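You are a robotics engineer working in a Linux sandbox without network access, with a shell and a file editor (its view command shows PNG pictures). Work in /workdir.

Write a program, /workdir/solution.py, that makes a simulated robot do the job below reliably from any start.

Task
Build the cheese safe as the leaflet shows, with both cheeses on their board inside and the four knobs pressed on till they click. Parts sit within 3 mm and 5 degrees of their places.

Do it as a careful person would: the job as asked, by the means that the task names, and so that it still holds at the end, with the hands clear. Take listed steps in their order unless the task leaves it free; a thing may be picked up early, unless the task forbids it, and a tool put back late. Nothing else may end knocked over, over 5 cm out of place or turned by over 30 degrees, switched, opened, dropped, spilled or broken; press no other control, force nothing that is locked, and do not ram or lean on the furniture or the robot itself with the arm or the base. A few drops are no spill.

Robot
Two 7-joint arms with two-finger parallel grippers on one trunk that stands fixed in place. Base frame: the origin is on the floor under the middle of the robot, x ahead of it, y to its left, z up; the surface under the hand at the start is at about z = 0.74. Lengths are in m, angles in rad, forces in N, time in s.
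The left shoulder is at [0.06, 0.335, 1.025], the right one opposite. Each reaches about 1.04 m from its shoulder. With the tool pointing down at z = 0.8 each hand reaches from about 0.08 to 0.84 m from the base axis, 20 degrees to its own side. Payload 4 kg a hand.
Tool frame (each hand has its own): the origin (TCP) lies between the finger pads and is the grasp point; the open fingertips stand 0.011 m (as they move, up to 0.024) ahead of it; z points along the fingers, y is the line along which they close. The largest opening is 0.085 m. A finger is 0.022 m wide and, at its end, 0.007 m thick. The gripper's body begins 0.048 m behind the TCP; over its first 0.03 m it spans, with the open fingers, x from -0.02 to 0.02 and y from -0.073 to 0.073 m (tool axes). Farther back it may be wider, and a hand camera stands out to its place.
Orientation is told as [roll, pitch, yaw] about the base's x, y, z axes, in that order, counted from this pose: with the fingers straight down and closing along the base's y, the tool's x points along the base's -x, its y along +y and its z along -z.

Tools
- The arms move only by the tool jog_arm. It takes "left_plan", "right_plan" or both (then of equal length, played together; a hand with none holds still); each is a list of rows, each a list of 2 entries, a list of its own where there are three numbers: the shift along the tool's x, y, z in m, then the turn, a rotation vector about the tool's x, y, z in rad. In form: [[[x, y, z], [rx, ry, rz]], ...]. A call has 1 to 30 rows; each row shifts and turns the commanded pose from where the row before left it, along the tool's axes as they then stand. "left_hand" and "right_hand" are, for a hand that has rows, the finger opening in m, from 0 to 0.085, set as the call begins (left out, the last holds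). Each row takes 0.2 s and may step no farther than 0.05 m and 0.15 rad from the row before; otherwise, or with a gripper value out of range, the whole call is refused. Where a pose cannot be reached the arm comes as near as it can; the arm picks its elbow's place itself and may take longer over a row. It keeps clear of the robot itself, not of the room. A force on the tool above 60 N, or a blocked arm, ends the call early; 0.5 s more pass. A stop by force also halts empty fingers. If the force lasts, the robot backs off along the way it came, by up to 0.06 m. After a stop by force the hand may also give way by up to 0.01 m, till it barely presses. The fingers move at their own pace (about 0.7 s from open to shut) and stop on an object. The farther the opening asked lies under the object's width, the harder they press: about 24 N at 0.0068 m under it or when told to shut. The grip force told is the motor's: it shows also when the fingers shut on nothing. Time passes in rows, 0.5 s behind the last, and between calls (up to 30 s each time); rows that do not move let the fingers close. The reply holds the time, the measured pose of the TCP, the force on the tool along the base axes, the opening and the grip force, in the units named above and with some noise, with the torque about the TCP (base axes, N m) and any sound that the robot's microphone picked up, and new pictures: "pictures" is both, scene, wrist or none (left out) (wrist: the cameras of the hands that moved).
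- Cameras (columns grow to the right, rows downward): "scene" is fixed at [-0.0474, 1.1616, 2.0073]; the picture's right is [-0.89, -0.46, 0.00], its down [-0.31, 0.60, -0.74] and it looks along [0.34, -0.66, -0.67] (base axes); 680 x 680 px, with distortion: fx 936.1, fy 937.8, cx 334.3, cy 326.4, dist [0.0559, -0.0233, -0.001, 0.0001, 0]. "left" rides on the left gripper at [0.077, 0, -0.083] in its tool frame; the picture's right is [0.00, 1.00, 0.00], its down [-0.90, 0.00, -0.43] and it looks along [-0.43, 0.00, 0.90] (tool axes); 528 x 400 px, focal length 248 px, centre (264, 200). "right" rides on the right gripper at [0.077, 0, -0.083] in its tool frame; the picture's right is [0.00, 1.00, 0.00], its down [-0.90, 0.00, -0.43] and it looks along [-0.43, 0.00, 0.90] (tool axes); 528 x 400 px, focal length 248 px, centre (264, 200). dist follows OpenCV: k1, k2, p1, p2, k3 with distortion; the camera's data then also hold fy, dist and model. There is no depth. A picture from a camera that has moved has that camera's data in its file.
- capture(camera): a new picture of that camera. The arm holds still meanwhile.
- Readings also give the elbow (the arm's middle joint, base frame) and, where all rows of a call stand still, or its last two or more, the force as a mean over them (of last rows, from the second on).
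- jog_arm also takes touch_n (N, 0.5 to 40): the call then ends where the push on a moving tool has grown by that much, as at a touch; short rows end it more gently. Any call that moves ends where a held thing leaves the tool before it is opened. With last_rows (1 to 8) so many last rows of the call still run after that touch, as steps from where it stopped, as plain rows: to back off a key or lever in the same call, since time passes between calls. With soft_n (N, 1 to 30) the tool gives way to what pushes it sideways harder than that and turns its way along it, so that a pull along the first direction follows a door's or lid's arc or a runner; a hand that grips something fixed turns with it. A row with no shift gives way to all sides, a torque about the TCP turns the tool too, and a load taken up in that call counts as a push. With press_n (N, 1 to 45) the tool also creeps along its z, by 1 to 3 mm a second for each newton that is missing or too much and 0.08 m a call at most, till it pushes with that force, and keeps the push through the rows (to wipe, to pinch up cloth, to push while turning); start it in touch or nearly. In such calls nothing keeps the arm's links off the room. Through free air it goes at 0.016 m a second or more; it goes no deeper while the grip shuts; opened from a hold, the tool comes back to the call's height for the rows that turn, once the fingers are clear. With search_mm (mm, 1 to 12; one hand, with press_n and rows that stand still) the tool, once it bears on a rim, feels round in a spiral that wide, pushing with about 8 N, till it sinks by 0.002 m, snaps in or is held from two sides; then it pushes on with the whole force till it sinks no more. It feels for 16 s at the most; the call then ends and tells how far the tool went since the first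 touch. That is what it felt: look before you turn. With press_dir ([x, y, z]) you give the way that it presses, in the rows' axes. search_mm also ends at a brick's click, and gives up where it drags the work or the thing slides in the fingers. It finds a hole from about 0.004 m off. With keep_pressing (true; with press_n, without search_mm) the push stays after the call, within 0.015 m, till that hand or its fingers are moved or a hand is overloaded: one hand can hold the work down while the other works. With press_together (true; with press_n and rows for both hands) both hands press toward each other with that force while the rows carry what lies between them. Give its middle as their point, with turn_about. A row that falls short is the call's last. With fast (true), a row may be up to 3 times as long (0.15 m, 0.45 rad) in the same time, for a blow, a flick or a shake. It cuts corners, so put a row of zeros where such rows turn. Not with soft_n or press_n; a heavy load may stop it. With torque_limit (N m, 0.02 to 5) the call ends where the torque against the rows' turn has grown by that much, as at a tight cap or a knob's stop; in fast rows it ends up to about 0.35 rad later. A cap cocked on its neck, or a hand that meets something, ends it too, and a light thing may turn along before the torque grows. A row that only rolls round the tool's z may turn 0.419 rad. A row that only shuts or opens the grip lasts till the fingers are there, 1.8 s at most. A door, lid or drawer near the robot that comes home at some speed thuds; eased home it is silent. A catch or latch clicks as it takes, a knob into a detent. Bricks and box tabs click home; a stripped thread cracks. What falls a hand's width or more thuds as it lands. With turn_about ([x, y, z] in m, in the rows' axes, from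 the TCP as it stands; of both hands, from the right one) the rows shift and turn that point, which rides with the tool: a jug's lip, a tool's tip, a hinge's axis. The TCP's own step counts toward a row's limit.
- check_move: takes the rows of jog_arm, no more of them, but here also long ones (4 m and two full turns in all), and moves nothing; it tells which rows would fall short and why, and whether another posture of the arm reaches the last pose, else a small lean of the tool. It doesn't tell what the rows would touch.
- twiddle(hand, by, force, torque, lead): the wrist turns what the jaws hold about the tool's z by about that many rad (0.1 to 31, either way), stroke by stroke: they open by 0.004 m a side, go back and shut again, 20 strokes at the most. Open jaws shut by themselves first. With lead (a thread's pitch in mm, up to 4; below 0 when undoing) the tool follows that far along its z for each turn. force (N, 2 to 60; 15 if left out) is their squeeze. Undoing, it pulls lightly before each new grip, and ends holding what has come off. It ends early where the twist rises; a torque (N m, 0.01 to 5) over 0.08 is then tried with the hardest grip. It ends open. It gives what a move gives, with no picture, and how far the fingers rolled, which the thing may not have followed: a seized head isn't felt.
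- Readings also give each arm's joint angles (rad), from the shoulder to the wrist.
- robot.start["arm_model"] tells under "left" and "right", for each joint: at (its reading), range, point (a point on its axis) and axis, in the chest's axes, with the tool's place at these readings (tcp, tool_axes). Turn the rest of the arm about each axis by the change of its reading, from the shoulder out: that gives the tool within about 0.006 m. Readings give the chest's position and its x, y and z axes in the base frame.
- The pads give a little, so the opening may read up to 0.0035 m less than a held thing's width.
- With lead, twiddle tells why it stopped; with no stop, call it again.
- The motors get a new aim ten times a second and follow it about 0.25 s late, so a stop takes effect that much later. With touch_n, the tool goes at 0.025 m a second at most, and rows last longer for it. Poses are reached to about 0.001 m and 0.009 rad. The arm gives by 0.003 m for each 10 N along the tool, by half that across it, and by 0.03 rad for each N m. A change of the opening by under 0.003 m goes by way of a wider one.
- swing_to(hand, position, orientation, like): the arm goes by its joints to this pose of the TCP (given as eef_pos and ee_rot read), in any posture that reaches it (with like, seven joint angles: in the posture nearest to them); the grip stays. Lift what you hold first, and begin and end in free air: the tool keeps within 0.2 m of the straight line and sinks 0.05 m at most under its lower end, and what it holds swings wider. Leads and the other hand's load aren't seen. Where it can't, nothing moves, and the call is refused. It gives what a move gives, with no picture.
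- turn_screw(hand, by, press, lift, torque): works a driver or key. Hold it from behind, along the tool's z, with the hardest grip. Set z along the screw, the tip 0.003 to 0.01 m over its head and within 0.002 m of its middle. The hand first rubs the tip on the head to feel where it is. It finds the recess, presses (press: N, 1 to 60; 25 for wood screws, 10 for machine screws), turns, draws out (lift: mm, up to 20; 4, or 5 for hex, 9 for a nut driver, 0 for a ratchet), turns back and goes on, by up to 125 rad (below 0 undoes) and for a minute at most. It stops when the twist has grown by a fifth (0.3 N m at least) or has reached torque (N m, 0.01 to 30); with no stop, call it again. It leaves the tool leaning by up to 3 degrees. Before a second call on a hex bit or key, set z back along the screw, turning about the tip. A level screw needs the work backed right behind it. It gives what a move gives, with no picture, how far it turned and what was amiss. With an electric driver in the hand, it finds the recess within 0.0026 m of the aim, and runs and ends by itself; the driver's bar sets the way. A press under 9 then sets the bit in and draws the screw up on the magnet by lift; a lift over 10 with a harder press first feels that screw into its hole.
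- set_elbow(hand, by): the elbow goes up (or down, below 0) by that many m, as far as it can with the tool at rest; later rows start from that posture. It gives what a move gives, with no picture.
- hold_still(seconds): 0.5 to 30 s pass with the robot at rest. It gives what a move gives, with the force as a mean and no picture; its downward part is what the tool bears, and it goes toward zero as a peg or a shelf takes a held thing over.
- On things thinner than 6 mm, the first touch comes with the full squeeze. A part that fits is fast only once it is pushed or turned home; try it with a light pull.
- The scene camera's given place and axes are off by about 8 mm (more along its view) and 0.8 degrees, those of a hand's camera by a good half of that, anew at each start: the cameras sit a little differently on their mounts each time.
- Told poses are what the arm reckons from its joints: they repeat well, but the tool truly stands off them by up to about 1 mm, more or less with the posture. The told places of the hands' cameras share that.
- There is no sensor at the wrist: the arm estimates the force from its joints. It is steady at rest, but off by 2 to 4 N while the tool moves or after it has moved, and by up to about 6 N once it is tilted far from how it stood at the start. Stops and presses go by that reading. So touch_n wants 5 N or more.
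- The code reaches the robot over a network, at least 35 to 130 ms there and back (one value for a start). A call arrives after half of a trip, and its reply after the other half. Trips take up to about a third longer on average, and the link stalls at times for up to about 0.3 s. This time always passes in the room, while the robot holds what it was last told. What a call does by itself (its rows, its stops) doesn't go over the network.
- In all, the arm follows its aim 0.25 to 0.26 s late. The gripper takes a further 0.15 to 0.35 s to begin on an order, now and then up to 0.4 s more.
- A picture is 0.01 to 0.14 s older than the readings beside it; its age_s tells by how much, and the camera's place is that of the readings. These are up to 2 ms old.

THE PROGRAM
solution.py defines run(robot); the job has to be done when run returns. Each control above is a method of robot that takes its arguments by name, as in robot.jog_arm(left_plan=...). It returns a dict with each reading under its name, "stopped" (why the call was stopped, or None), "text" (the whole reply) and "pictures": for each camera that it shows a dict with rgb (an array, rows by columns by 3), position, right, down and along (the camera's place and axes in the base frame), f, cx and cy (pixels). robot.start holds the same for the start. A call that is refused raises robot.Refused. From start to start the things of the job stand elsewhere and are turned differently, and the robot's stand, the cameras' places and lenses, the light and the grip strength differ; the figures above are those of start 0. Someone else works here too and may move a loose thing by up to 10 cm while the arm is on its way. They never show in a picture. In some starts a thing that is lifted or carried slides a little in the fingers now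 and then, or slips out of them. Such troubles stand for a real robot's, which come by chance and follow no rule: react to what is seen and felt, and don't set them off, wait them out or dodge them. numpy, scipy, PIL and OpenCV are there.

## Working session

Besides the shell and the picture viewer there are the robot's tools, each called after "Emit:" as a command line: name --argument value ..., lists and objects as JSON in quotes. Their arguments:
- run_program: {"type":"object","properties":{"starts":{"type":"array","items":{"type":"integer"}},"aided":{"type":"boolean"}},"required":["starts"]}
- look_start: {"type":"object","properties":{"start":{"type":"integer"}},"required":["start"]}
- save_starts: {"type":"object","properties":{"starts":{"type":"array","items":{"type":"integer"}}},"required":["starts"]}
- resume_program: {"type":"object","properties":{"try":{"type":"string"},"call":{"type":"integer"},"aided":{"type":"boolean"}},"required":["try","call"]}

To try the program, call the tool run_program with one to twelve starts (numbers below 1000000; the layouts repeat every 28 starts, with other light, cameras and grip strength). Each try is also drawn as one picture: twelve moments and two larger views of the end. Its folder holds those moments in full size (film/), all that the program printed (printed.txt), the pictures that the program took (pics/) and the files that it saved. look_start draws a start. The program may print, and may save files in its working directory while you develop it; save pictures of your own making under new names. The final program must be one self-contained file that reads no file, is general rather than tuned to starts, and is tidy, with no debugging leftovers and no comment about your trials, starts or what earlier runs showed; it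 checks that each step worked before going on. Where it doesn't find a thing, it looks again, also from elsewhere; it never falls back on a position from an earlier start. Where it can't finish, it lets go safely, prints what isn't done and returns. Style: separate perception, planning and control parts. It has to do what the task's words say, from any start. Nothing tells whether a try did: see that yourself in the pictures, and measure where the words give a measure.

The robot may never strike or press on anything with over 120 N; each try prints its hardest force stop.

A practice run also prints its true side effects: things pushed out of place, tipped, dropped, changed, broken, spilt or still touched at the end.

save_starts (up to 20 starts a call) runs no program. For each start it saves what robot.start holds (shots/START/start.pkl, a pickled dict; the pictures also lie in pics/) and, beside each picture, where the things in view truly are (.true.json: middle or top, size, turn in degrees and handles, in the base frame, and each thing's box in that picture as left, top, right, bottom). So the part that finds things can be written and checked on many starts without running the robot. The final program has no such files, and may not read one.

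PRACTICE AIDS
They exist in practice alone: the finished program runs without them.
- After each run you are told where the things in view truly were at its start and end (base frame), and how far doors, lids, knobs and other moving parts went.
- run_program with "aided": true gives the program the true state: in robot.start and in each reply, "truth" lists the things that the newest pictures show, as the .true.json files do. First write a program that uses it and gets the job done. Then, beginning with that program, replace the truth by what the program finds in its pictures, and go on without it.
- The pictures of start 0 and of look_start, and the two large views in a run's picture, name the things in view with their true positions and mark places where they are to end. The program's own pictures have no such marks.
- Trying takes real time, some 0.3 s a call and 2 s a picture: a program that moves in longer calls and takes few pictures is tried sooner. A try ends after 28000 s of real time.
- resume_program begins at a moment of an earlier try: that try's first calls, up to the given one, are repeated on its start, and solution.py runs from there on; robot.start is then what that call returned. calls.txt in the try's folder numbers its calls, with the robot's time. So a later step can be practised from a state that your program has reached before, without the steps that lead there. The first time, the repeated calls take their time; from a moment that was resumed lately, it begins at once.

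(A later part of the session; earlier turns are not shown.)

```bash
cd /workdir/dev; sed -n 1,400p src/45_planner.py
```

```text
@dataclass(eq=False)
class Grip:
    """Where the point between the pads sits in a thing's frame, and how wide the thing is there.

    A pinch takes a panel's rail from the flat side, with one fingertip down on the gauze; outward is
    the way along the tool's y to the other finger. For other grips it is zero.
    """
    pads: np.ndarray
    width: float
    opening: float
    cost: float = 0.0
    outward: int = 0

    @cached_property
    def tool(self):
        return self.pads @ inverse(pads_in_tool(self.width))

    @cached_property
    def onset(self):
        """Where the tool is brought with open fingers; for a pinch just off the panel, with the outer finger ahead."""
        if not self.outward:
            return self.tool
        return turned(self.tool @ pose(-6 * MM * Z), self.outward * 7 * DEG * self.tool[:3, 0], apply(self.pads, 4 * MM * Z))


def pads_in_tool(width):
    return pose((fingertip(width) - 10 * MM) * Z)


def along_pads(change):
    """The part of a change, told in the tool's axes, that shut fingers leave free."""
    return pose(change[:3, 3] * (X + Z), turn(turn_vector(change[:3, :3]) * Y))


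@dataclass(eq=False)
class Handling:
    """How a kind of part is gripped and how deep it goes into its seat; the measures are in mm."""
    name: str
    heights: tuple
    widths: tuple
    spare: float
    depth: float
    steepest: float = 60
    lean: float = 0

    def spread(self, heights, pitches, back=0.0):
        """Grips at headings all round a part; the later heights and the pitches that hide its foot cost more."""
        grips = []
        for (index, width), pitch, height in itertools.product(enumerate(self.widths), pitches, heights):
            pads = hand_pose(height * MM * Z, 2 * np.pi * index / len(self.widths), pitch * DEG) @ pose(-back * MM * Z)
            cost = max(pitch - self.steepest, 0) / 20 + 0.2 * heights.index(height) + back / 20
            grips.append(Grip(pads, width * MM, (width + self.spare) * MM, cost))
        return grips

    def crosswise(self, *heights):
        """Grips from the side, as for a part that lies flat."""
        plain, pitches = replace(self, steepest=180, spare=10), np.r_[-130:-45:10, 50:135:10]
        return [grip for back in (0, 3) for grip in plain.spread(heights, pitches, back)]

    @cached_property
    def grips(self):
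        """The grips by which the part goes into its seat."""
        return self.spread(self.heights, range(-40, 61, 5))

    @cached_property
    def rescues(self):
        """The grips by which it is taken up after a fall; those for posts and panels leave the top to the other hand."""
        shape = PARTS[self.name]
        if shape is POST:
            return self.crosswise(42, 32)
        if "panel" not in self.name:
            return replace(self, spare=13).spread(self.heights, np.r_[-40:66:5, 70:135:10], 4.5) + self.grips
        length, grips = shape.size[0], []
        rails = [(np.array([x, 0, 6 * MM]), -Z) for x in (0, -0.25 * length, 0.25 * length)]
        rails += [(np.array([side * (length / 2 - 6 * MM), 0, 25 * MM]), side * X) for side in (-1, 1)]
        for index, (point, out) in enumerate(rails):
            for face, way in itertools.product((Y, -Y), (1, -1)):
                across = np.c_[np.cross(way * out, face), way * out, face]
                grips.append(Grip(pose(point - 9 * MM * face, across), 12 * MM, 18 * MM, 0.8 + 0.15 * min(index, 3), way))
            for way, pitch, deep in itertools.product((1, -1), (-25, 0, 25), (6, 0)):
                edgeways = np.c_[np.cross(way * Y, -out), way * Y, -out] @ turn(pitch * DEG * Y)
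                grips.append(Grip(pose(point - deep * MM * out, edgeways), 6 * MM, 22 * MM, 0.2 * (deep == 0)))
        return grips

    @cached_property
    def relays(self):
        """The grips by which it is moved to a better place on the table."""
        return self.crosswise(60, 45, 75, 28, 94) if self.name == "post" else self.rescues


HANDLING = {handling.name: handling for handling in (
    Handling("board", heights=(22, 26), widths=(44, 14) * 2, spare=24, depth=5),
    Handling("cheese", heights=(13.5, 17), widths=(44.5,) * 24, spare=22, depth=0),
    Handling("post", heights=(78, 88), widths=(22,) * 4, spare=14, depth=TENON, steepest=15),
    Handling("short panel", heights=(68, 80), widths=(6, 6), spare=16, depth=90, steepest=5, lean=13 * DEG),
    Handling("long panel", heights=(68, 80), widths=(6, 6), spare=16, depth=90, steepest=5, lean=13 * DEG),
    Handling("roof", heights=(25, 32), widths=(32,) * 24, spare=24, depth=21),
    Handling("knob", heights=(14, 18), widths=(23,) * 24, spare=22, depth=12))}


@dataclass(eq=False)
class Seat:
    """A place for a part: its pose on the carrier (or on the table), and the seats whose parts guide it there."""
    name: str
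    carrier: Thing
    offset: np.ndarray
    guides: tuple = ()
    part: Thing = None
    done: bool = False
    clicked: bool = False

    @property
    def drawn(self):
        """The pose for the part, as the leaflet draws it."""
        return self.carrier.pose @ self.offset if self.carrier else self.offset

    @property
    def goal(self):
        """The pose for the part, after where its guides really stand."""
        goal, guides = self.drawn, [guide for guide in self.guides if guide.part]
        if not guides:
            return goal
        tops = [guide.part.shape.size[2] * Z for guide in guides]
        meant = np.array([apply(guide.drawn, top) @ (1, 1j, 0) for guide, top in zip(guides, tops)])
        found = np.array([apply(guide.part.pose, top) @ (1, 1j, 0) for guide, top in zip(guides, tops)])
        yaw = np.angle(np.vdot(meant - meant.mean(), found - found.mean()))
        shift = found.mean() - meant.mean()
        return shifted(turned(goal, yaw * Z, goal[:3, 3]), (shift.real, shift.imag, 0))

    @property
    def spins(self):
        """The turns about the upright with which the part may sit here."""
        ways = PARTS[self.name].symmetry if self.carrier else 0
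        ways = 4 if self.carrier and self.carrier.shape is POST_RACK else ways
        return np.linspace(0, 2 * np.pi, ways or 24, endpoint=False)

    def spun(self, spin):
        goal = self.goal
        return turned(goal, spin * Z, apply(goal, PARTS[self.name].centre))

    @property
    def depth(self):
        """How far the part goes in."""
        if not self.carrier:
            return 0
        return (HANDLING[self.name].depth if self.carrier.shape is BASE else TENON) * MM

    @property
    def hover(self):
        """How far above its goal the part is clear of all that it has to pass."""
        return self.depth + (29 if self.guides and "panel" in self.name else 15) * MM

    def holds(self, part, distance=2.5 * MM, angle=4 * DEG):
        """Whether a part is in this place."""
        error, shape = inverse(self.goal) @ part.pose, part.shape
        twisted = abs(wrapped(shape.symmetry * yaw_of(error))) / max(shape.symmetry, 1)
        return np.linalg.norm(apply(error, shape.centre) - shape.centre) < distance and max(tilt_of(error), twisted) < angle


def leaflet_seats(base):
    """The seats in the order of the leaflet's steps; within a step, the farthest comes first."""
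    def seat(name, x, y, z, yaw=0.0, guides=()):
        return Seat(name, base, upright(x * MM, y * MM, z * MM, yaw), tuple(guides))

    def panel(name, index):
        ends = posts[index - 1], posts[index]
        return seat(name, *(CORNERS[index - 1] + CORNERS[index]) / 2, BASE_TOP, (index + 1) * np.pi / 2, ends)

    eaves = BASE_TOP - TENON + POST_TOP
    board = [seat("board", 0, 0, BASE_TOP)]
    cheeses = [seat("cheese", x, 0, BASE_TOP + 8, guides=board) for x in (-34, 34)]
    posts = [seat("post", *at, BASE_TOP - TENON, index * np.pi / 2) for index, at in enumerate(CORNERS)]
    knobs = [seat("knob", *at, eaves + PLATE, guides=[post]) for at, post in zip(CORNERS, posts)]
    steps = [board, cheeses, posts, [panel("short panel", 0), panel("short panel", 2)],
             [panel("long panel", 1), panel("long panel", 3)], [seat("roof", 0, 0, eaves, guides=posts)], knobs]
    return [seat for step in steps for seat in sorted(step, key=lambda seat: -seat.drawn[0, 3])]


@dataclass
class Pick:
    """Which arm takes which thing by which grip."""
    cost: float
    arm: "Arm"
    thing: Thing
    grip: Grip


@dataclass
class Transfer(Pick):
    """A pick and the seat that it leads to; with a giver, the other arm hands the thing over at the meeting pose."""
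    seat: Seat
    spin: float
    giver: Pick = None
    meeting: np.ndarray = None


class Load(NamedTuple):
    """A thing in the hand, its pose in the tool frame, the grip that was meant, and its pose before it was taken."""
    thing: Thing
    hold: np.ndarray
    grip: Grip
    origin: np.ndarray

    @property
    def actual(self):
        """The grip as it is after the thing has slid along the pads or swung about them."""
        error = inverse(self.grip.pads) @ inverse(self.hold) @ pads_in_tool(self.grip.width)
        return replace(self.grip, pads=self.grip.pads @ along_pads(error), outward=0)


class Relief:
    """How high the table and the things on it stand, on a grid; the things are widened by a margin."""

    CELL = 5 * MM
    CORNER = np.array([-0.5, -1.5])

    def __init__(self, floor, points, margin):
        heights = np.full((400, 600), floor)
        np.maximum.at(heights, self.cells(points), points[:, 2])
        reach = 2 * round(margin / self.CELL) + 1
        self.heights = cv2.dilate(heights, cv2.getStructuringElement(cv2.MORPH_ELLIPSE, (reach, reach)))

    def cells(self, points):
        return tuple(np.clip(((points[:, :2] - self.CORNER) / self.CELL).astype(int), 0, (399, 599)).T)

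    def depth(self, points):
        """How far the points have to rise to be above it all."""
        return np.max(self.heights[self.cells(points)] - points[:, 2])


class Paths:
    """Finds ways for the hands among the things on the bench."""

    CLEAR = 20 * MM
    SAG = 20 * MM

    def __init__(self, bench):
        self.bench = bench

    def points(self, *without):
        return np.vstack([thing.skin for thing in self.bench.things if thing not in without])

    def relief(self, *without):
        return Relief(self.bench.height, self.points(*without), self.CLEAR)

    def route(self, linkage, angles, start, end, opening, load=None):
        """A path that crosses just over all things on the way, and one that comes down from there to the end; or None.

        A load is kept low, so that it doesn't fall far, but with room under it to slide in the fingers.
        """
        relief, body, lowest = self.relief(load and load.thing), hand_points(opening), 0
        if not load:
            lowest = max(start[2, 3], end[2, 3], self.points(*self.bench.named("leaflet"))[:, 2].max() + 0.05)

        def height(tool):
            eased = linkage.eased(tool)
            sunk = relief.depth(apply(eased @ load.hold, load.thing.shape.skin)) + self.SAG if load else -np.inf
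            return max(tool[2, 3] + max(relief.depth(apply(eased, body)), sunk) + self.CLEAR, lowest)

        least = yaw_of(end @ inverse(start))
        for spin in (least, least - np.copysign(2 * np.pi, least)):
            unspun = turned(end, -spin * Z, end[:3, 3])
            count = int(max(gap(start, end)[0] / (0.019 if load else 0.04), (abs(spin) + gap(start, unspun)[1]) / 0.13)) + 1
            across = [between(start, unspun, share) for share in np.linspace(0, 1, count + 1)]
            across = [turned(tool, spin * Z * index / count, tool[:3, 3]) for index, tool in enumerate(across)]
            heights = ndimage.maximum_filter1d([height(tool) for tool in across], 3)
            heights[[0, -1]] = np.maximum(heights[[0, -1]], (start[2, 3], end[2, 3]))
            heights = np.max(heights - 0.025 * np.abs(np.subtract.outer(*[np.arange(count + 1)] * 2)), axis=1)
            across = [shifted(tool, (z - tool[2, 3]) * Z) for tool, z in zip(across, heights)]
            over, down = ([linkage.eased(tool) for tool in stepped(leg, 0.04, 0.14)] for leg in ([start, *across], [across[-1], end]))
            if linkage.follows(over + down, angles):
                return over, down
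        return None

    def gateway(self, linkage, end, height, opening, load=None):
        """A pose at a height that the arm can swing to, and the route from there to the end; or None."""
        above = shifted(end, max(height - end[2, 3], 0) * Z)
        plumb = hand_pose(above[:3, 3], yaw_of(end))
        for share, back in itertools.product((0, 0.3, 0.6, 1), (0, 0.1)):
            gate = linkage.eased(shifted(between(above, plumb, share), -back * X))
            if (angles := linkage.posture(gate)) is not None:
                if route := self.route(linkage, angles, gate, end, opening, load):
                    return gate, route
        return None

    def lookouts(self, arms, point):
        """Poses from which a hand camera shows the table round a point from several sides, each with its arm."""
        relief, found = self.relief(), []
        for heading in np.array([0, 115, -115]) * DEG:
            tool = hand_pose((*point[:2], self.bench.height + 0.2), heading) @ pose(0.05 * X)
            arm = min(arms, key=lambda arm: np.linalg.norm(arm.linkage.stretch(tool)))
            tool = shifted(tool, max(relief.depth(apply(arm.linkage.eased(tool), hand_points(0.085))) + 0.05, 0) * Z)
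            if arm.linkage.posture(arm.linkage.eased(tool)) is not None:
                found.append((arm, arm.linkage.eased(tool)))
        return sorted(found, key=lambda lookout: lookout[0].outward)

    def watchposts(self, watcher, worker, point):
        """Poses from which one arm's camera shows the flat side of what the other holds about a point, the best first."""
        relief, bones, posts = self.relief(), worker.linkage.bones(worker.angles), []
        for heading, pitch, distance in itertools.product(range(-165, 181, 15), (55, 40), (0.22, 0.28)):
            tool = hand_pose(point, heading * DEG, pitch * DEG) @ pose(-distance * Z)
            facing = abs(tool[:3, 2] @ worker.tool[:3, 1])
            if facing > 0.3 and relief.depth(apply(tool, hand_points(0.085))) < -0.07:
                if (angles := watcher.linkage.posture(tool)) is not None:
                    way = np.linspace(watcher.angles, angles, 9)
                    apart = min(cdist(watcher.linkage.bones(step), bones).min() for step in way)
                    posts += [(facing + 4 * min(apart, 0.26) - 4 * distance, tool)] * int(apart > 0.19)
        return [tool for _, tool in sorted(posts, key=lambda post: -post[0])]


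class Planner(Paths):
    """Chooses arms, grips and the places by way of which a part gets to its seat."""

    DRAW = 25 * MM
    REACH_IN = 90 * MM

    def strain(self, linkage, tools, rise, lean=0.0):
        """How awkward each of some poses is, coming straight down by rise; endless where it is out of reach."""
        stretch = linkage.stretch(tools)
        over = np.maximum(np.linalg.norm(stretch, axis=-1), np.linalg.norm(stretch + rise * Z, axis=-1)) - linkage.REACH
        wrist = wrapped(np.arctan2(tools[..., 1, 0], tools[..., 0, 0]) - linkage.bearing(tools))
        tilt = np.arccos(np.clip(-tools[..., 2, 2], -1, 1))
        cost = tilt ** 2 + 0.01 * wrist ** 2 + 3 * np.maximum(over + 0.015, 0) + 15 * np.maximum(over, 0)
        cramped = (np.linalg.norm(stretch, axis=-1) < 0.33) | (np.linalg.norm((stretch + linkage.shoulder)[..., :2], axis=-1) < 0.29)
        possible = (over <= lean * linkage.WRIST) & (tilt < 66 * DEG) & (np.abs(tools[..., 2, 1]) < 0.8) & ~cramped
        return np.where(possible, cost + 2 * tools[..., 2, 1] ** 2, np.inf)

    def taking(self, arm, thing, grips):
        """The strain of taking a thing by each of some grips."""
        tools = thing.pose @ np.array([grip.tool for grip in grips])
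        return self.strain(arm.linkage, tools, self.DRAW, HANDLING[thing.name].lean) + [grip.cost for grip in grips]

    def setting(self, arm, seat, grips, hover):
        """The strain of filling a seat, for each of its spins and each of some grips."""
        places = np.array([seat.spun(spin) for spin in seat.spins])
        return self.strain(arm.linkage, places[:, None] @ np.array([grip.tool for grip in grips]), hover)

    def crowding(self, arm, thing, place, grip, rise, holder):
        """A cost for how near the hand comes to things on its way down to a grip; endless where it can't go."""
        linkage, tool, boxes = arm.linkage, place @ grip.onset, hand_boxes(grip.opening)
        tools = [linkage.eased(shifted(tool, up * lane(tool))) for up in (0, 0.012, 0.025, 0.05, 0.08, 0.12, 0.17)]
        corners = np.vstack([box_corners(box) for box in (*boxes, *finger_boxes(grip.width)[:2])])
        if apply(tools[0], corners)[:, 2].min() < self.bench.height + MM:
            return np.inf
        close = np.vstack([apply(place, thing.shape.skin), *([holder.skin] if holder else [])])
        others, room = self.points(thing, holder), 12 * MM
        for index, frame in enumerate(map(inverse, tools)):
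            room = box_distance(boxes, apply(frame, others), room)
            if room < 2 * MM or index < 3 and box_distance(boxes, apply(frame, close), 2 * MM) < MM:
                return np.inf
        rises = 0, rise, self.bench.height + 0.25 - tool[2, 3]
        if any(linkage.posture(linkage.eased(shifted(tool, up * Z))) is None for up in rises):
            return np.inf
        return (12 * MM - room) ** 2 * 4e3

    def transfer(self, arms, things, seat, grips, hover=None):
        """The easiest way for one arm to bring one of the things, which are alike, to a seat; None if there is none."""
        hover, options, known, best = seat.hover if hover is None else hover, [], {}, None
        for arm, thing in itertools.product(arms, things):
            costs = self.setting(arm, seat, grips, hover) + self.taking(arm, thing, grips)
            options += [Transfer(costs[row, column], arm, thing, grips[column], seat, spin)
                        for row, spin in enumerate(seat.spins) for column in np.flatnonzero(np.isfinite(costs[row]))]

        def crowding(option, place, rise, holder):
            key = option.arm, option.thing, tuple((place @ option.grip.tool)[:3].round(3).ravel() + 0)
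            if key not in known:
                known[key] = self.crowding(option.arm, option.thing, place, option.grip, rise, holder)
            return known[key]

        for option in sorted(options, key=lambda option: option.cost):
            if best and option.cost > best.cost - 0.02:
                break
            option.cost += crowding(option, option.thing.pose, self.DRAW, option.thing.holder)
            if np.isfinite(option.cost):
                option.cost += crowding(option, seat.spun(option.spin), hover, seat.carrier)
            if option.cost < (best.cost if best else np.inf):
                best = option
        return best

    def allows(self, plan, grip):
        """Whether a transfer can be carried through with another grip."""
        seat, place = plan.seat, plan.seat.spun(plan.spin)
        strain = self.strain(plan.arm.linkage, place @ grip.tool, seat.hover)
        return np.isfinite(strain + self.crowding(plan.arm, plan.thing, place, grip, seat.hover, seat.carrier))

    def picks(self, arm, thing, grips):
        """The easiest few ways for an arm to take a thing up."""
        costs = self.taking(arm, thing, grips)
        picks = (Pick(costs[index] + self.crowding(arm, thing, thing.pose, grips[index], self.DRAW, thing.holder),
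                      arm, thing, grips[index]) for index in np.argsort(costs) if np.isfinite(costs[index]))
        return easiest(picks)

    def placings(self, arm, thing, seat, grips):
        """The easiest few ways for an arm that has a thing in its hand to put it into a seat."""
        costs, spins = self.setting(arm, seat, grips, seat.hover) + [grip.cost for grip in grips], seat.spins
        cells = [cell for cell in zip(*np.unravel_index(np.argsort(costs, axis=None), costs.shape)) if np.isfinite(costs[cell])]
        return easiest(Transfer(costs[row, at] + self.crowding(arm, thing, seat.spun(spins[row]), grips[at], seat.hover, seat.carrier),
                                arm, thing, grips[at], seat, spins[row]) for row, at in cells)
```

```bash
cd /workdir/dev; sed -n 401,577p src/45_planner.py; cat src/50_control.py
```

```text
    def meeting(self, giver, taker):
        """A pose in free air, as low as may be, at which one hand can take a thing from the other; or None."""
        left, right = (pick.grip.tool for pick in sorted((giver, taker), key=lambda pick: -pick.arm.outward))
        coming = [taker.grip.tool @ pose(-back * Z) for back in np.linspace(0, self.REACH_IN, 4)]
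        for tool in coming:
            fingers = apply(inverse(giver.grip.tool) @ tool, hand_points(taker.grip.opening))
            if box_distance(hand_boxes(giver.grip.opening), fingers) < 12 * MM:
                return None
        ahead, across = unit(left[:3, 2] + right[:3, 2]), unit(left[:3, 2] - right[:3, 2])
        own = pose((left[:3, 3] + right[:3, 3]) / 2, np.c_[np.cross(across, ahead), across, ahead])
        hands = [(giver.arm, giver.grip.tool), (taker.arm, coming[0]), (taker.arm, coming[-1])]
        body = np.vstack([giver.thing.shape.skin, *[apply(tool, hand_points(0.04)) for _, tool in hands]])
        relief, options = self.relief(giver.thing), []
        for x, y, heading, lean in itertools.product((0.45, 0.53, 0.61), (-0.12, 0, 0.12), (0, -0.4, 0.4), (0.2, 0.6, 1.0)):
            place = hand_pose((x, y, 1), heading, lean) @ inverse(own)
            place = shifted(place, (relief.depth(apply(place, body)) + 0.05) * Z)
            strain = sum(np.linalg.norm(arm.linkage.stretch(place @ tool)) for arm, tool in hands)
            options.append((place[2, 3] + 0.05 * abs(heading) + 0.1 * abs(strain - 1.5), place))
        for _, place in sorted(options, key=lambda option: option[0]):
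            postures = [arm.linkage.posture(place @ tool) for arm, tool in hands]
            if all(angles is not None and abs(angles[5]) < 1.85 and abs(angles[6]) < 2.6 for angles in postures):
                return place
        return None

    def handover(self, arms, thing, seat):
        """The easiest way for one arm to take a thing up and for the other to bring it to a seat; or None."""
        handling, pairs = HANDLING[thing.name], []
        for giver, taker in itertools.permutations(arms):
            picks = self.picks(giver, thing, handling.rescues)
            pairs += itertools.product(picks, self.placings(taker, thing, seat, handling.grips) if picks else ())
        for pick, placing in sorted(pairs, key=lambda pair: pair[0].cost + pair[1].cost):
            if (meeting := self.meeting(pick, placing)) is not None:
                return replace(placing, cost=pick.cost + placing.cost, giver=pick, meeting=meeting)
        return None

    def rack_seats(self, thing):
        """The free places for a part in its rack."""
        racks = {rack.name: rack for rack in self.bench.things}
        seats = [Seat(part.name, racks[part.holder.name], part.pose) for group in kit(0) for part in group[1:]]
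        return [seat for seat in seats if seat.name == thing.name
                and not any(seat.holds(other, 15 * MM, np.pi) for other in self.bench.besides(thing) if other.name == thing.name)]

    def table_seats(self, thing, attitude):
        """Some handy places on the table with room round them, for a thing that is turned like that."""
        shape, radius = thing.shape, np.linalg.norm(thing.shape.size) / 2
        spots = np.array(list(itertools.product(np.arange(0.35, 0.85, 0.02), np.arange(-0.6, 0.6, 0.02))))
        room = np.minimum(cKDTree(self.points(thing)[:, :2]).query(spots)[0], list(map(self.bench.margin, spots))) - radius
        costs = np.where(room > 10 * MM, np.linalg.norm(spots - (0.5, 0), axis=1) - 5 * np.minimum(room, 0.05), np.inf)
        resting = pose(rotation=attitude[:3, :3]) @ pose(-shape.centre)
        height, seats = self.bench.height - apply(resting, shape.skin)[:, 2].min(), []
        while len(seats) < 6 and np.isfinite(costs.min()):
            spot = spots[costs.argmin()]
            seats.append(Seat(thing.name, None, shifted(resting, (*spot, height))))
            costs[np.linalg.norm(spots - spot, axis=1) < 0.1] = np.inf
        return seats

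    def stowage(self, arm, load):
        """How to put the thing in the hand aside; None if there is no room."""
        thing, slender = load.thing, load.thing.shape is POST or "panel" in load.thing.name
        standing = self.rack_seats(thing) if slender else self.table_seats(thing, np.eye(4))
        for seats in (standing, self.table_seats(thing, load.origin)):
            placings = [placing for seat in seats for placing in self.placings(arm, thing, seat, [load.actual])]
            if placings:
                return min(placings, key=lambda placing: placing.cost)
        return None

    def first_move(self, arms, thing, seat, relays=2):
        """How to begin bringing a thing to a seat, if need be by way of its rack, the other hand or the table; or None."""
        handling, racked = HANDLING[thing.name], self.rack_seats(thing)
        if tilt_of(thing.pose) < 30 * DEG and (plan := self.transfer(arms, [thing], seat, handling.grips)):
            return plan
        if thing.holder or not any(self.picks(arm, thing, handling.relays) for arm in arms):
            return None
        for target in [seat, *racked] if racked else ():
            if plan := self.handover(arms, thing, target):
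                return plan
        stages = [(np.eye(4), 0)] if relays > 0 and not racked else []
        for attitude, rest in stages + ([(thing.pose, 1)] if relays > 1 and thing.fallen else []):
            for spare in self.table_seats(thing, attitude):
                if plan := self.transfer(arms, [thing], spare, handling.relays):
                    with thing.supposed(spare.spun(plan.spin)):
                        if self.first_move(arms, thing, seat, rest):
                            return plan
        return None

    def rescue(self, arms, thing, seat):
        """The first move for a thing that lies about, whichever way up it is best regarded; or None."""
        plans = []
        for label in (thing.pose, thing.pose @ thing.shape.flip)[:1 + (thing.shape.reversible and thing.fallen)]:
            with thing.supposed(label):
                if plan := self.first_move(arms, thing, seat):
                    plans.append((plan.cost + 2 * (plan.seat is not seat) + tilt_of(plan.seat.goal), label, plan))
        _, thing.pose, plan = min(plans, key=lambda entry: entry[0], default=(0, thing.pose, None))
        return plan

    def runs(self, carrier, longest):
        """For each way in which a thing can slide over the table without meeting another, its shifts by 1, 2, ... cm."""
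        points = self.points(*self.bench.family(carrier))

        def leeway(shift):
            place = shifted(carrier.pose, shift)
            corners = apply(place, box_corners(carrier.shape.boxes[0]))
            return min(box_distance(carrier.shape.boxes, apply(inverse(place), points)), *map(self.bench.margin, corners))

        least, lengths = min(12 * MM, leeway(0 * X) - MM), np.arange(0.01, longest + MM, 0.01)
        runs = [np.outer(lengths, turn(angle * DEG * Z) @ X) for angle in range(0, 360, 15)]
        return list(filter(None, (list(itertools.takewhile(lambda shift: leeway(shift) > least, run)) for run in runs)))

    def poke(self, arms, thing):
        """How shut fingers can push a thing that no grip reaches into the open: their pick and the shift; or None."""
        points, floor = self.points(thing), thing.skin[:, 2].min()

        def awkwardness(shift):
            spot = (thing.centre + shift)[:2]
            room = np.min(np.linalg.norm(points[:, :2] - spot, axis=1) - 0.4 * (points[:, 2] - floor))
            return np.linalg.norm(spot - (0.55, 0)) - 8 * min(room - thing.shape.radii[0], 0.03) - self.bench.margin(spot) / 4

        def pushes(run):
            way, grips = unit(run[0]), []
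            behind = thing.centre * (X + Y) + way * (np.min((thing.skin - thing.centre) @ way) - 18 * MM)
            for heading, pitch in itertools.product(np.arange(0, 360, 15) * DEG, np.arange(-54, 55, 18) * DEG):
                height = floor + (4 + 10 * np.cos(pitch) + 11 * abs(np.sin(pitch))) * MM
                grips.append(Grip(inverse(thing.pose) @ hand_pose(behind + height * Z, heading, pitch), 0, 2 * MM))
            for pick in itertools.chain(*(self.picks(arm, thing, grips) for arm in arms)):
                for shift in run[1:]:
                    if np.isinf(self.crowding(pick.arm, thing, shifted(thing.pose, shift + 10 * MM * way), pick.grip, 0, None)):
                        break
                    yield awkwardness(shift) + 0.03 * pick.cost, pick, shift

        best = np.inf, None, None
        for least, run in sorted(((min(map(awkwardness, run)), run) for run in self.runs(thing, 0.12)), key=lambda item: item[0]):
            if least < best[0] - 0.03:
                best = min([best, *pushes(run)], key=lambda push: push[0])
        return best[1] and best[1:]

    def base_shift(self, arms, base, seats):
        """How to slide the base so that the arms can fill all the seats; no shift where they can as it stands."""
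        tools = [np.array([seat.spun(spin) for spin in seat.spins])[:, None]
                 @ np.array([grip.tool for grip in HANDLING[seat.name].grips]) for seat in seats]

        def hardest(shift):
            return max(min(self.strain(arm.linkage, pose(shift) @ poses, seat.hover).min() for arm in arms)
                       for seat, poses in zip(seats, tools))

        if hardest(0 * X) < 0.45:
            return 0 * X
        nearer = [shift for run in self.runs(base, 0.16) for shift in run if shift[0] < 0]
        return min([0 * X, *nearer], key=lambda shift: min(hardest(shift), 9) + 2 * np.linalg.norm(shift))

    def way_clearing(self, arms, things, seat, racks):
        """A rack and a shift of it after which one of the things can be brought to the seat with ease; or None."""
        def cost(rack, shift):
            self.bench.move(rack, pose(shift))
            plans = (self.first_move(arms, thing, seat, int(thing.fallen)) for thing in things)
            least = min((plan.cost for plan in plans if plan), default=np.inf)
            self.bench.move(rack, pose(-shift))
            return least

        near = [rack for rack in racks if min(np.linalg.norm(thing.centre - rack.centre) for thing in things) < 0.3]
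        for steps in (4, 7, 10):
            options = [(cost(rack, run[-1]), rack, run[-1]) for rack in near for run in self.runs(rack, steps / 100)
                       if len(run) == steps]
            if options := [option for option in options if np.isfinite(option[0])]:
                return min(options, key=lambda option: option[0])[1:]
        return None


def first(results):
    """The first result that is something, or None."""
    return next(filter(None, results), None)


def easiest(options, count=10):
    """The first few options that are possible at all, by their cost."""
    possible = (option for option in options if np.isfinite(option.cost))
    return sorted(itertools.islice(possible, count), key=lambda option: option.cost)


# ======================================================================================
# Control
# ======================================================================================

class Arm:
    """One arm: its readings, its camera, and the motions that it makes."""

    DOWN = np.diag([-1.0, 1, -1])

    def __init__(self, robot, side):
        start = robot.start
        self.robot, self.side, self.outward = robot, side, 1 if side == "left" else -1
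        self.linkage = Linkage(start["arm_model"][side], pose(start["chest position"], np.array(start["chest axes"]).T))
        self.camera, self.sounds = Camera(), []
        self.read(start)
        self.aim = self.tool

    def read(self, reply):
        own = {name.split("_", 1)[1]: value for name, value in reply.items() if name.startswith(self.side + "_")}
        self.tool = pose(own["eef_pos"], Rotation.from_euler("xyz", own["ee_rot"]).as_matrix() @ self.DOWN)
        self.angles, self.force = np.array(own["joint angles"]), np.array(own["force"])
        self.opening, self.squeeze = own["width"], own["finger_force"]
        self.stopped = reply.get("stopped")
        self.sounds += re.findall(r"\w+", str(reply.get("heard", "")))
        if picture := (reply.get("pictures") or {}).get(self.side):
            self.view = View(picture, self.camera, self.tool, self.opening)

    def call(self, name, **arguments):
        try:
            self.read(getattr(self.robot, name)(**arguments))
        except self.robot.Refused as refusal:
            raise Mishap(f"the {self.side} arm refused a move: {refusal}") from refusal

    def swing(self, target):
        """Goes by the joints to a pose in free air, elbow up."""
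        angles = self.linkage.posture(target)
        if angles is None:
            raise Mishap(f"the {self.side} arm can't reach there")
        self.call("swing_to", hand=self.side, position=target[:3, 3].tolist(), like=angles.tolist(),
                  orientation=Rotation.from_matrix(target[:3, :3] @ self.DOWN).as_euler("xyz").tolist())
        self.aim = self.tool if self.stopped else target

    def follow(self, *path, opening=None, pace=0.045, rest=1, look=False, **options):
        """Moves the tool along a path and rests for some rows; tells whether it came to the end."""
        poses = stepped([self.aim, *path], pace, 0.14)
        poses += [(poses or [self.aim])[-1]] * rest
        if opening is not None:
            options[self.side + "_hand"] = float(np.clip(opening, 0, 0.085))
        while poses:
            part, poses = poses[:30], poses[30:]
            steps = [inverse(a) @ b for a, b in zip([self.aim, *part], part)]
            options[self.side + "_plan"] = [[step[:3, 3].tolist(), turn_vector(step[:3, :3]).tolist()] for step in steps]
            self.call("jog_arm", **options, **({"pictures": "wrist"} if look and not poses else {}))
            stopped, short = self.stopped, np.max(np.divide(gap(self.tool, part[-1]), (6 * MM, 0.04)))
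            if stopped and "left the tool" in stopped:
                self.call("hold_still", seconds=0.8)
            self.aim = self.tool if stopped or short > 1 else part[-1]
            if stopped or short > 2.5:
                return False
            if poses and short > 1:
                poses = stepped([self.aim, poses[0]], pace, 0.14) + poses[1:]
        return True

    def look(self):
        self.follow(look=True)
        return self.view

    def lift(self, height, **options):
        """Goes straight up, or down, leaning only where the reach calls for it."""
        path = stepped([self.aim, shifted(self.aim, height * Z)], 0.02, 1)
        return self.follow(*map(self.linkage.eased, path), **options)

    def holds(self, width):
        """Whether the fingers press on something of about that width."""
        return self.squeeze > 1 and abs(self.opening - width) < min(width / 2, 5 * MM)

    def corrected(self, target):
        """The aim that brings the tool to the target, if the arm stands off its aim as it does now."""
        return target @ inverse(self.tool) @ self.aim

    def shut(self):
        self.follow(opening=0, rest=6)

    def open(self, opening):
        self.follow(opening=opening, rest=5)

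    def grip_gently(self, width):
        """Closes the fingers on a soft thing in small steps, till they just hold it."""
        for under in np.arange(1.5, 4.5, 0.3) * MM:
            self.follow(opening=width - under, rest=4)
            if self.squeeze > 2.5:
                return

    def press(self, force, **options):
        """Pushes straight down with that force."""
        self.follow(press_n=force, press_dir=(-Z @ self.aim[:3, :3]).tolist(), rest=10, **options)
        self.aim = self.tool
```

```bash
cd /workdir/dev; sed -n 1,330p src/60_job.py
```

```text
# ======================================================================================
# The job
# ======================================================================================

class Worker:
    """Both arms at the bench: getting about, and finding things."""

    SURVEYS = ((((0.62, 0.06, 1.12), 0, 25), ((0.66, 0.02, 1.04), -90, 10),
                ((0.62, -0.04, 1.02), 90, 10), ((0.56, -0.12, 1.02), -140, 0)),
               (((0.56, 0.22, 1.06), -20, 15), ((0.68, -0.1, 1.04), 10, 20),
                ((0.5, 0.05, 1.04), 140, 0), ((0.46, -0.05, 1.04), -60, 5)))

    def __init__(self, robot):
        self.arms = [Arm(robot, "left"), Arm(robot, "right")]
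        self.arm, self.helper = self.arms
        self.bench = Bench()
        self.planner = Planner(self.bench)
        self.load = None
        self.watched = None

    @property
    def free_air(self):
        """The height from which on a hand may swing."""
        return self.bench.height + (0.33 if self.load else 0.25)

    def rise(self, arm, height):
        if height - arm.aim[2, 3] > 5 * MM:
            arm.lift(height - arm.aim[2, 3], rest=0)

    def park(self, arm):
        place = hand_pose((0.36, arm.outward * 0.56, 1.08), arm.outward * 0.6)
        if gap(arm.tool, place)[0] > 0.02:
            self.rise(arm, self.bench.height + 0.25)
            arm.swing(place)

    def use(self, arm):
        """Makes room for one arm by parking the other."""
        if self.watched:
            self.park(self.helper)
        self.arm, self.helper = self.arms if arm is self.arms[0] else self.arms[::-1]
        self.watched = None
        self.park(self.helper)

    def carry(self):
        """Brings the model of the held thing along with the hand, if it is still there."""
        if self.load:
            thing, hold, grip, _ = self.load
            thing.pose = self.arm.tool @ hold
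            if not self.arm.holds(grip.width):
                self.load = None
                thing.pose = shifted(thing.pose, (self.bench.height - thing.skin[:, 2].min()) * Z)
                raise Mishap(f"the {thing.name} fell out of the fingers", thing)

    def move(self, *path, **options):
        """Follows a path on which nothing should be met."""
        arrived = self.arm.follow(*path, **options)
        self.carry()
        if not arrived:
            raise Mishap(f"the {self.arm.side} arm was stopped on its way")

    def cross(self, end, opening=None, look=False):
        """Goes over all things till the hand is above a pose; gives the rest of the way down."""
        arm = self.arm
        spread = round(opening or arm.opening, 3)
        route = self.planner.route(arm.linkage, arm.angles, arm.aim, end, spread, self.load)
        if route is None or not self.load and abs(arm.angles[2]) > 0.35:
            if gateway := self.planner.gateway(arm.linkage, end, self.free_air, spread, self.load):
                self.rise(arm, self.free_air)
                self.carry()
                arm.swing(gateway[0])
                route = gateway[1]
        if route is None:
            raise Mishap(f"there is no way for the {arm.side} arm")
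        self.move(*route[0], opening=opening, pace=0.033 if self.load else 0.048, look=look)
        return route[1]

    def travel(self, end, opening=None):
        """Goes over all things to a pose, feeling its way down, and looks from there."""
        self.move(*self.cross(end, opening), touch_n=12, look=True)

    def overview(self, survey):
        """Pictures of the whole table, from both hands."""
        views = []
        for arm, middle in zip(self.arms, (0.15, -0.3)):
            self.use(arm)
            self.rise(arm, self.free_air)
            for (x, y, z), heading, pitch in survey:
                arm.swing(hand_pose((x, middle + arm.outward * y, z), arm.outward * heading * DEG, pitch * DEG))
                views.append(arm.look())
        return views

    def survey(self, study):
        """Has a method of the bench study the whole table, from more sides if it misses something."""
        views = []
        for survey in self.SURVEYS:
            views += self.overview(survey)
            missing = study(views)
            if not missing:
                return
        raise Mishap("not found: " + ", ".join(missing))

    def look_round(self, thing):
        """Studies the table round a thing from several sides."""
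        views = []
        for arm, lookout in self.planner.lookouts(self.arms, thing.centre):
            with suppress(Mishap):
                self.use(arm)
                self.travel(lookout, 0.085)
                views.append(arm.view)
        if views:
            self.bench.review(views, 0.15)

    def search(self, thing):
        """Looks for a thing that has been moved or dropped: from round about, and else all over the table.

        What is found from afar is looked at again from nearby.
        """
        spots = []
        while len(spots) < 4 and all(np.linalg.norm((thing.centre - spot)[:2]) > 0.05 for spot in spots):
            spots.append(thing.centre)
            thing.astray, thing.mirages = True, ()
            self.look_round(thing)
            if thing.astray:
                thing.mirages = spots[1:]
                self.survey(self.bench.review)

    def see(self, thing):
        """Updates a thing, and what it stands in, from the last view, in which it has to be about where it was."""
        if thing.holder:
            self.see(thing.holder)
        found = self.bench.track(thing, [self.arm.view])
        if found.bad:
            raise Mishap(f"the {thing.name} isn't where it was", thing)
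        thing.astray = False
        return found

    def watch(self, seat):
        """Has the other arm look at a seat from the side."""
        if seat.carrier and not self.watched:
            point = apply(seat.goal, PARTS[seat.name].centre) + 0.75 * seat.hover * Z
            for post in self.planner.watchposts(self.helper, self.arm, point)[:5]:
                with suppress(Mishap):
                    self.helper.swing(post)
                    self.watched = seat.carrier
                    return

    def views(self):
        """The last view, and one from the arm that watches, made to agree with it on where the carrier stands."""
        if self.watched:
            side = self.helper.look()
            found = self.bench.discord(self.watched, side)
            if found.good:
                side.told = inverse(found.change) @ side.told
                return [self.arm.view, side]
        return [self.arm.view]


class Handler(Worker):
    """Takes things up and puts them into seats."""

    def reach(self, pick):
        """Brings the open fingers round a thing."""
        arm, thing, grip = pick.arm, pick.thing, pick.grip
        way = lane(thing.pose @ grip.onset)

        def grasp(rise=0.0):
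            return arm.linkage.eased(shifted(thing.pose @ grip.onset, rise * way))

        def check(leeway, grooves=False):
            planned = grasp()
            self.see(thing)
            if grooves:
                self.bench.face_grooves(thing, [arm.view])
            if np.greater(gap(planned, grasp()), (leeway, 20 * DEG)).any():
                raise Mishap(f"the {thing.name} stands otherwise than was thought")

        above = np.max((thing.skin - (thing.pose @ grip.pads)[:3, 3]) @ way) + 35 * MM
        self.use(arm)
        self.travel(grasp(above), grip.opening)
        check(12 * MM, thing.shape is POST)
        arm.follow(grasp(above - 20 * MM), rest=0)
        if arm.follow(grasp(), touch_n=10, look=True):
            check(4 * MM)
            if gap(arm.tool, grasp())[0] > 1.5 * MM:
                arm.follow(arm.corrected(grasp()))
        elif not thing.fallen or gap(arm.tool, grasp())[0] > 4 * MM:
            arm.follow(shifted(arm.aim, above * way))
            raise Mishap(f"the hand met something at the {thing.name}", thing)
        else:
            arm.follow(shifted(arm.aim, 1.5 * MM * way))

    def gripped(self, pick):
        """The load of a hand that has just shut: the pads have centred the thing and turned it square to them."""
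        error = along_pads(inverse(pick.arm.tool) @ pick.thing.pose @ pick.grip.tool)
        return Load(pick.thing, error @ inverse(pick.grip.tool), pick.grip, pick.thing.pose)

    def take(self, pick):
        """Grips a thing and draws it out of its place."""
        arm, thing, grip = pick.arm, pick.thing, pick.grip
        self.reach(pick)
        if grip.outward:
            arm.follow(arm.aim @ pose(12 * MM * Z), touch_n=5, rest=3)
        if thing.shape is CHEESE:
            arm.grip_gently(grip.width)
        else:
            arm.shut()
        if not arm.holds(grip.width):
            arm.open(grip.opening)
            arm.follow(arm.linkage.eased(shifted(arm.aim, 0.05 * lane(arm.aim))))
            raise Mishap(f"the fingers missed the {thing.name}", thing)
        load = self.gripped(pick)
        arm.follow(arm.linkage.eased(shifted(arm.aim, Planner.DRAW * lane(arm.aim))), pace=0.008, rest=2)
        if not arm.holds(grip.width):
            raise Mishap(f"the {thing.name} slipped out", thing)
        thing.holder, self.load = None, load

    def see_load(self):
        """Measures how the thing sits in the hand."""
        self.carry()
        thing, _, grip, _ = self.load
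        pads = self.arm.tool @ pads_in_tool(grip.width)
        if self.bench.track_held(thing, self.views(), pads, rolls=thing.shape is KNOB or grip.outward).bad:
            raise Mishap(f"the {thing.name} isn't to be made out in the hand")
        self.load = self.load._replace(hold=inverse(self.arm.tool) @ thing.pose)

    def hand_over(self, plan):
        """Passes the held thing to the other hand."""
        giver, taker, thing = self.arm, plan.arm, plan.thing
        self.travel(plan.meeting @ inverse(self.load.hold))
        self.see_load()
        self.move(plan.meeting @ inverse(self.load.hold), pace=0.01)
        taker.swing(thing.pose @ plan.grip.tool @ pose(-Planner.REACH_IN * Z))
        for back in (65 * MM, 0):
            arrived = taker.follow(thing.pose @ plan.grip.tool @ pose(-back * Z), opening=plan.grip.opening, touch_n=7, look=True)
            if (found := self.bench.discord(thing, taker.view)).good:
                thing.pose = found.change @ thing.pose
        if arrived:
            taker.shut()
        if not (arrived and taker.holds(plan.grip.width)):
            taker.open(plan.grip.opening)
            taker.follow(taker.aim @ pose(-Planner.REACH_IN * Z))
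            raise Mishap(f"the {thing.name} couldn't be handed over")
        self.load = self.gripped(plan)._replace(origin=self.load.origin)
        giver.open(plan.giver.grip.opening)
        giver.follow(giver.aim @ pose(-Planner.REACH_IN * Z), pace=0.015)
        self.use(taker)

    def above(self, plan, rise, skew):
        """The tool's pose for the held thing that far above its goal, turned by skew about the end that is in view."""
        tool = shifted(plan.seat.spun(plan.spin) @ inverse(self.load.hold), rise * Z)
        return turned(tool, skew * Z, apply(tool, 0.05 * X))

    def see_seat(self, seat):
        if seat.carrier:
            self.see(seat.carrier)
        for guide in seat.guides:
            self.bench.track_guide(guide.part, guide.drawn, self.arm.view)

    def line_up(self, plan, skew):
        """Brings the held thing down to just above the mouth of its seat, measuring both on the way."""
        arm, seat, skin = self.arm, plan.seat, plan.thing.shape.skin
        for rise in (seat.hover, seat.depth + 3 * MM):
            target = self.above(plan, rise, skew)
            sink = plan.thing.skin[:, 2].min() - apply(target @ self.load.hold, skin)[:, 2].min()
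            self.move(arm.linkage.eased(shifted(target, max(sink, 0) * Z)), target, touch_n=8, look=True)
            if seat.name != "roof":
                self.see_seat(seat)
            self.see_load()
        target, foot = self.above(plan, seat.depth + 3 * MM, skew), apply(self.load.hold, skin[skin[:, 2] < 5 * MM])
        for _ in range(3):
            astray = np.linalg.norm((apply(arm.tool, foot) - apply(target, foot))[:, :2], axis=1).max()
            if astray < 0.8 * MM and gap(arm.tool, target)[1] < 0.012:
                break
            arm.follow(between(arm.aim, arm.corrected(target), 0.7))

    def still_up(self, seat):
        """How far the held thing is above its goal."""
        self.carry()
        return self.load.thing.centre[2] - apply(seat.goal, self.load.thing.shape.centre)[2]

    def push(self, seat, force):
        """Lowers the held thing till it bears; tells how far it then is above its goal."""
        self.arm.follow(shifted(self.arm.aim, -(self.still_up(seat) + 6 * MM) * Z), touch_n=force, rest=2)
        return self.still_up(seat)

    def enter_grooves(self):
        """Lowers a panel a little way, and checks that no corner has caught on a post and swung it in the fingers."""
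        hold = self.load.hold
        free = self.arm.follow(shifted(self.arm.aim, -12 * MM * Z), touch_n=7, look=True)
        self.see_load()
        if not free or gap(hold, self.load.hold)[1] > 0.03:
            raise Mishap(f"the {self.load.thing.name} caught on a post")

    def lower(self, plan):
        """Lowers the held thing into its seat, till it is felt to be all the way in."""
        arm, seat, heard = self.arm, plan.seat, len(self.arm.sounds)
        if not seat.depth:
            arm.follow(shifted(arm.aim, -self.still_up(seat) * Z), touch_n=6)
        elif seat.name == "knob":
            for force in (7, 10):
                if "snap" not in arm.sounds[heard:]:
                    self.push(seat, force)
        else:
            grooved = seat.guides and "panel" in seat.name
            if grooved:
                self.enter_grooves()
            if self.push(seat, 7) > max(seat.depth / 2, 3 * MM) and not grooved:
                arm.press(12, search_mm=4)
            if self.still_up(seat) > 3 * MM:
                self.push(seat, 10)
        short = self.still_up(seat) > (6 if seat.name == "knob" else 3.5) * MM and "snap" not in arm.sounds[heard:]
        if short and not self.looks_seated(plan):
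            raise Mishap(f"the {seat.name} doesn't go in")

    def looks_seated(self, plan):
        """Whether the views show the held thing in its seat rather than where the hand has it, as after a slide."""
        self.arm.look()
        views = self.views()
        seated, held = (self.bench.support_at(plan.thing, place, views) for place in (plan.seat.spun(plan.spin), plan.thing.pose))
        return seated > max(held + 0.05, LIKELY)

    def try_seat(self, plan, skew):
        """Carries the held thing over its seat and puts it in; tells whether the grip, as it has become, allows that."""
        seat = plan.seat
        self.cross(self.above(plan, seat.hover, skew), look=True)
        if skew or "panel" in seat.name:
            self.watch(seat)
        self.carry()
```

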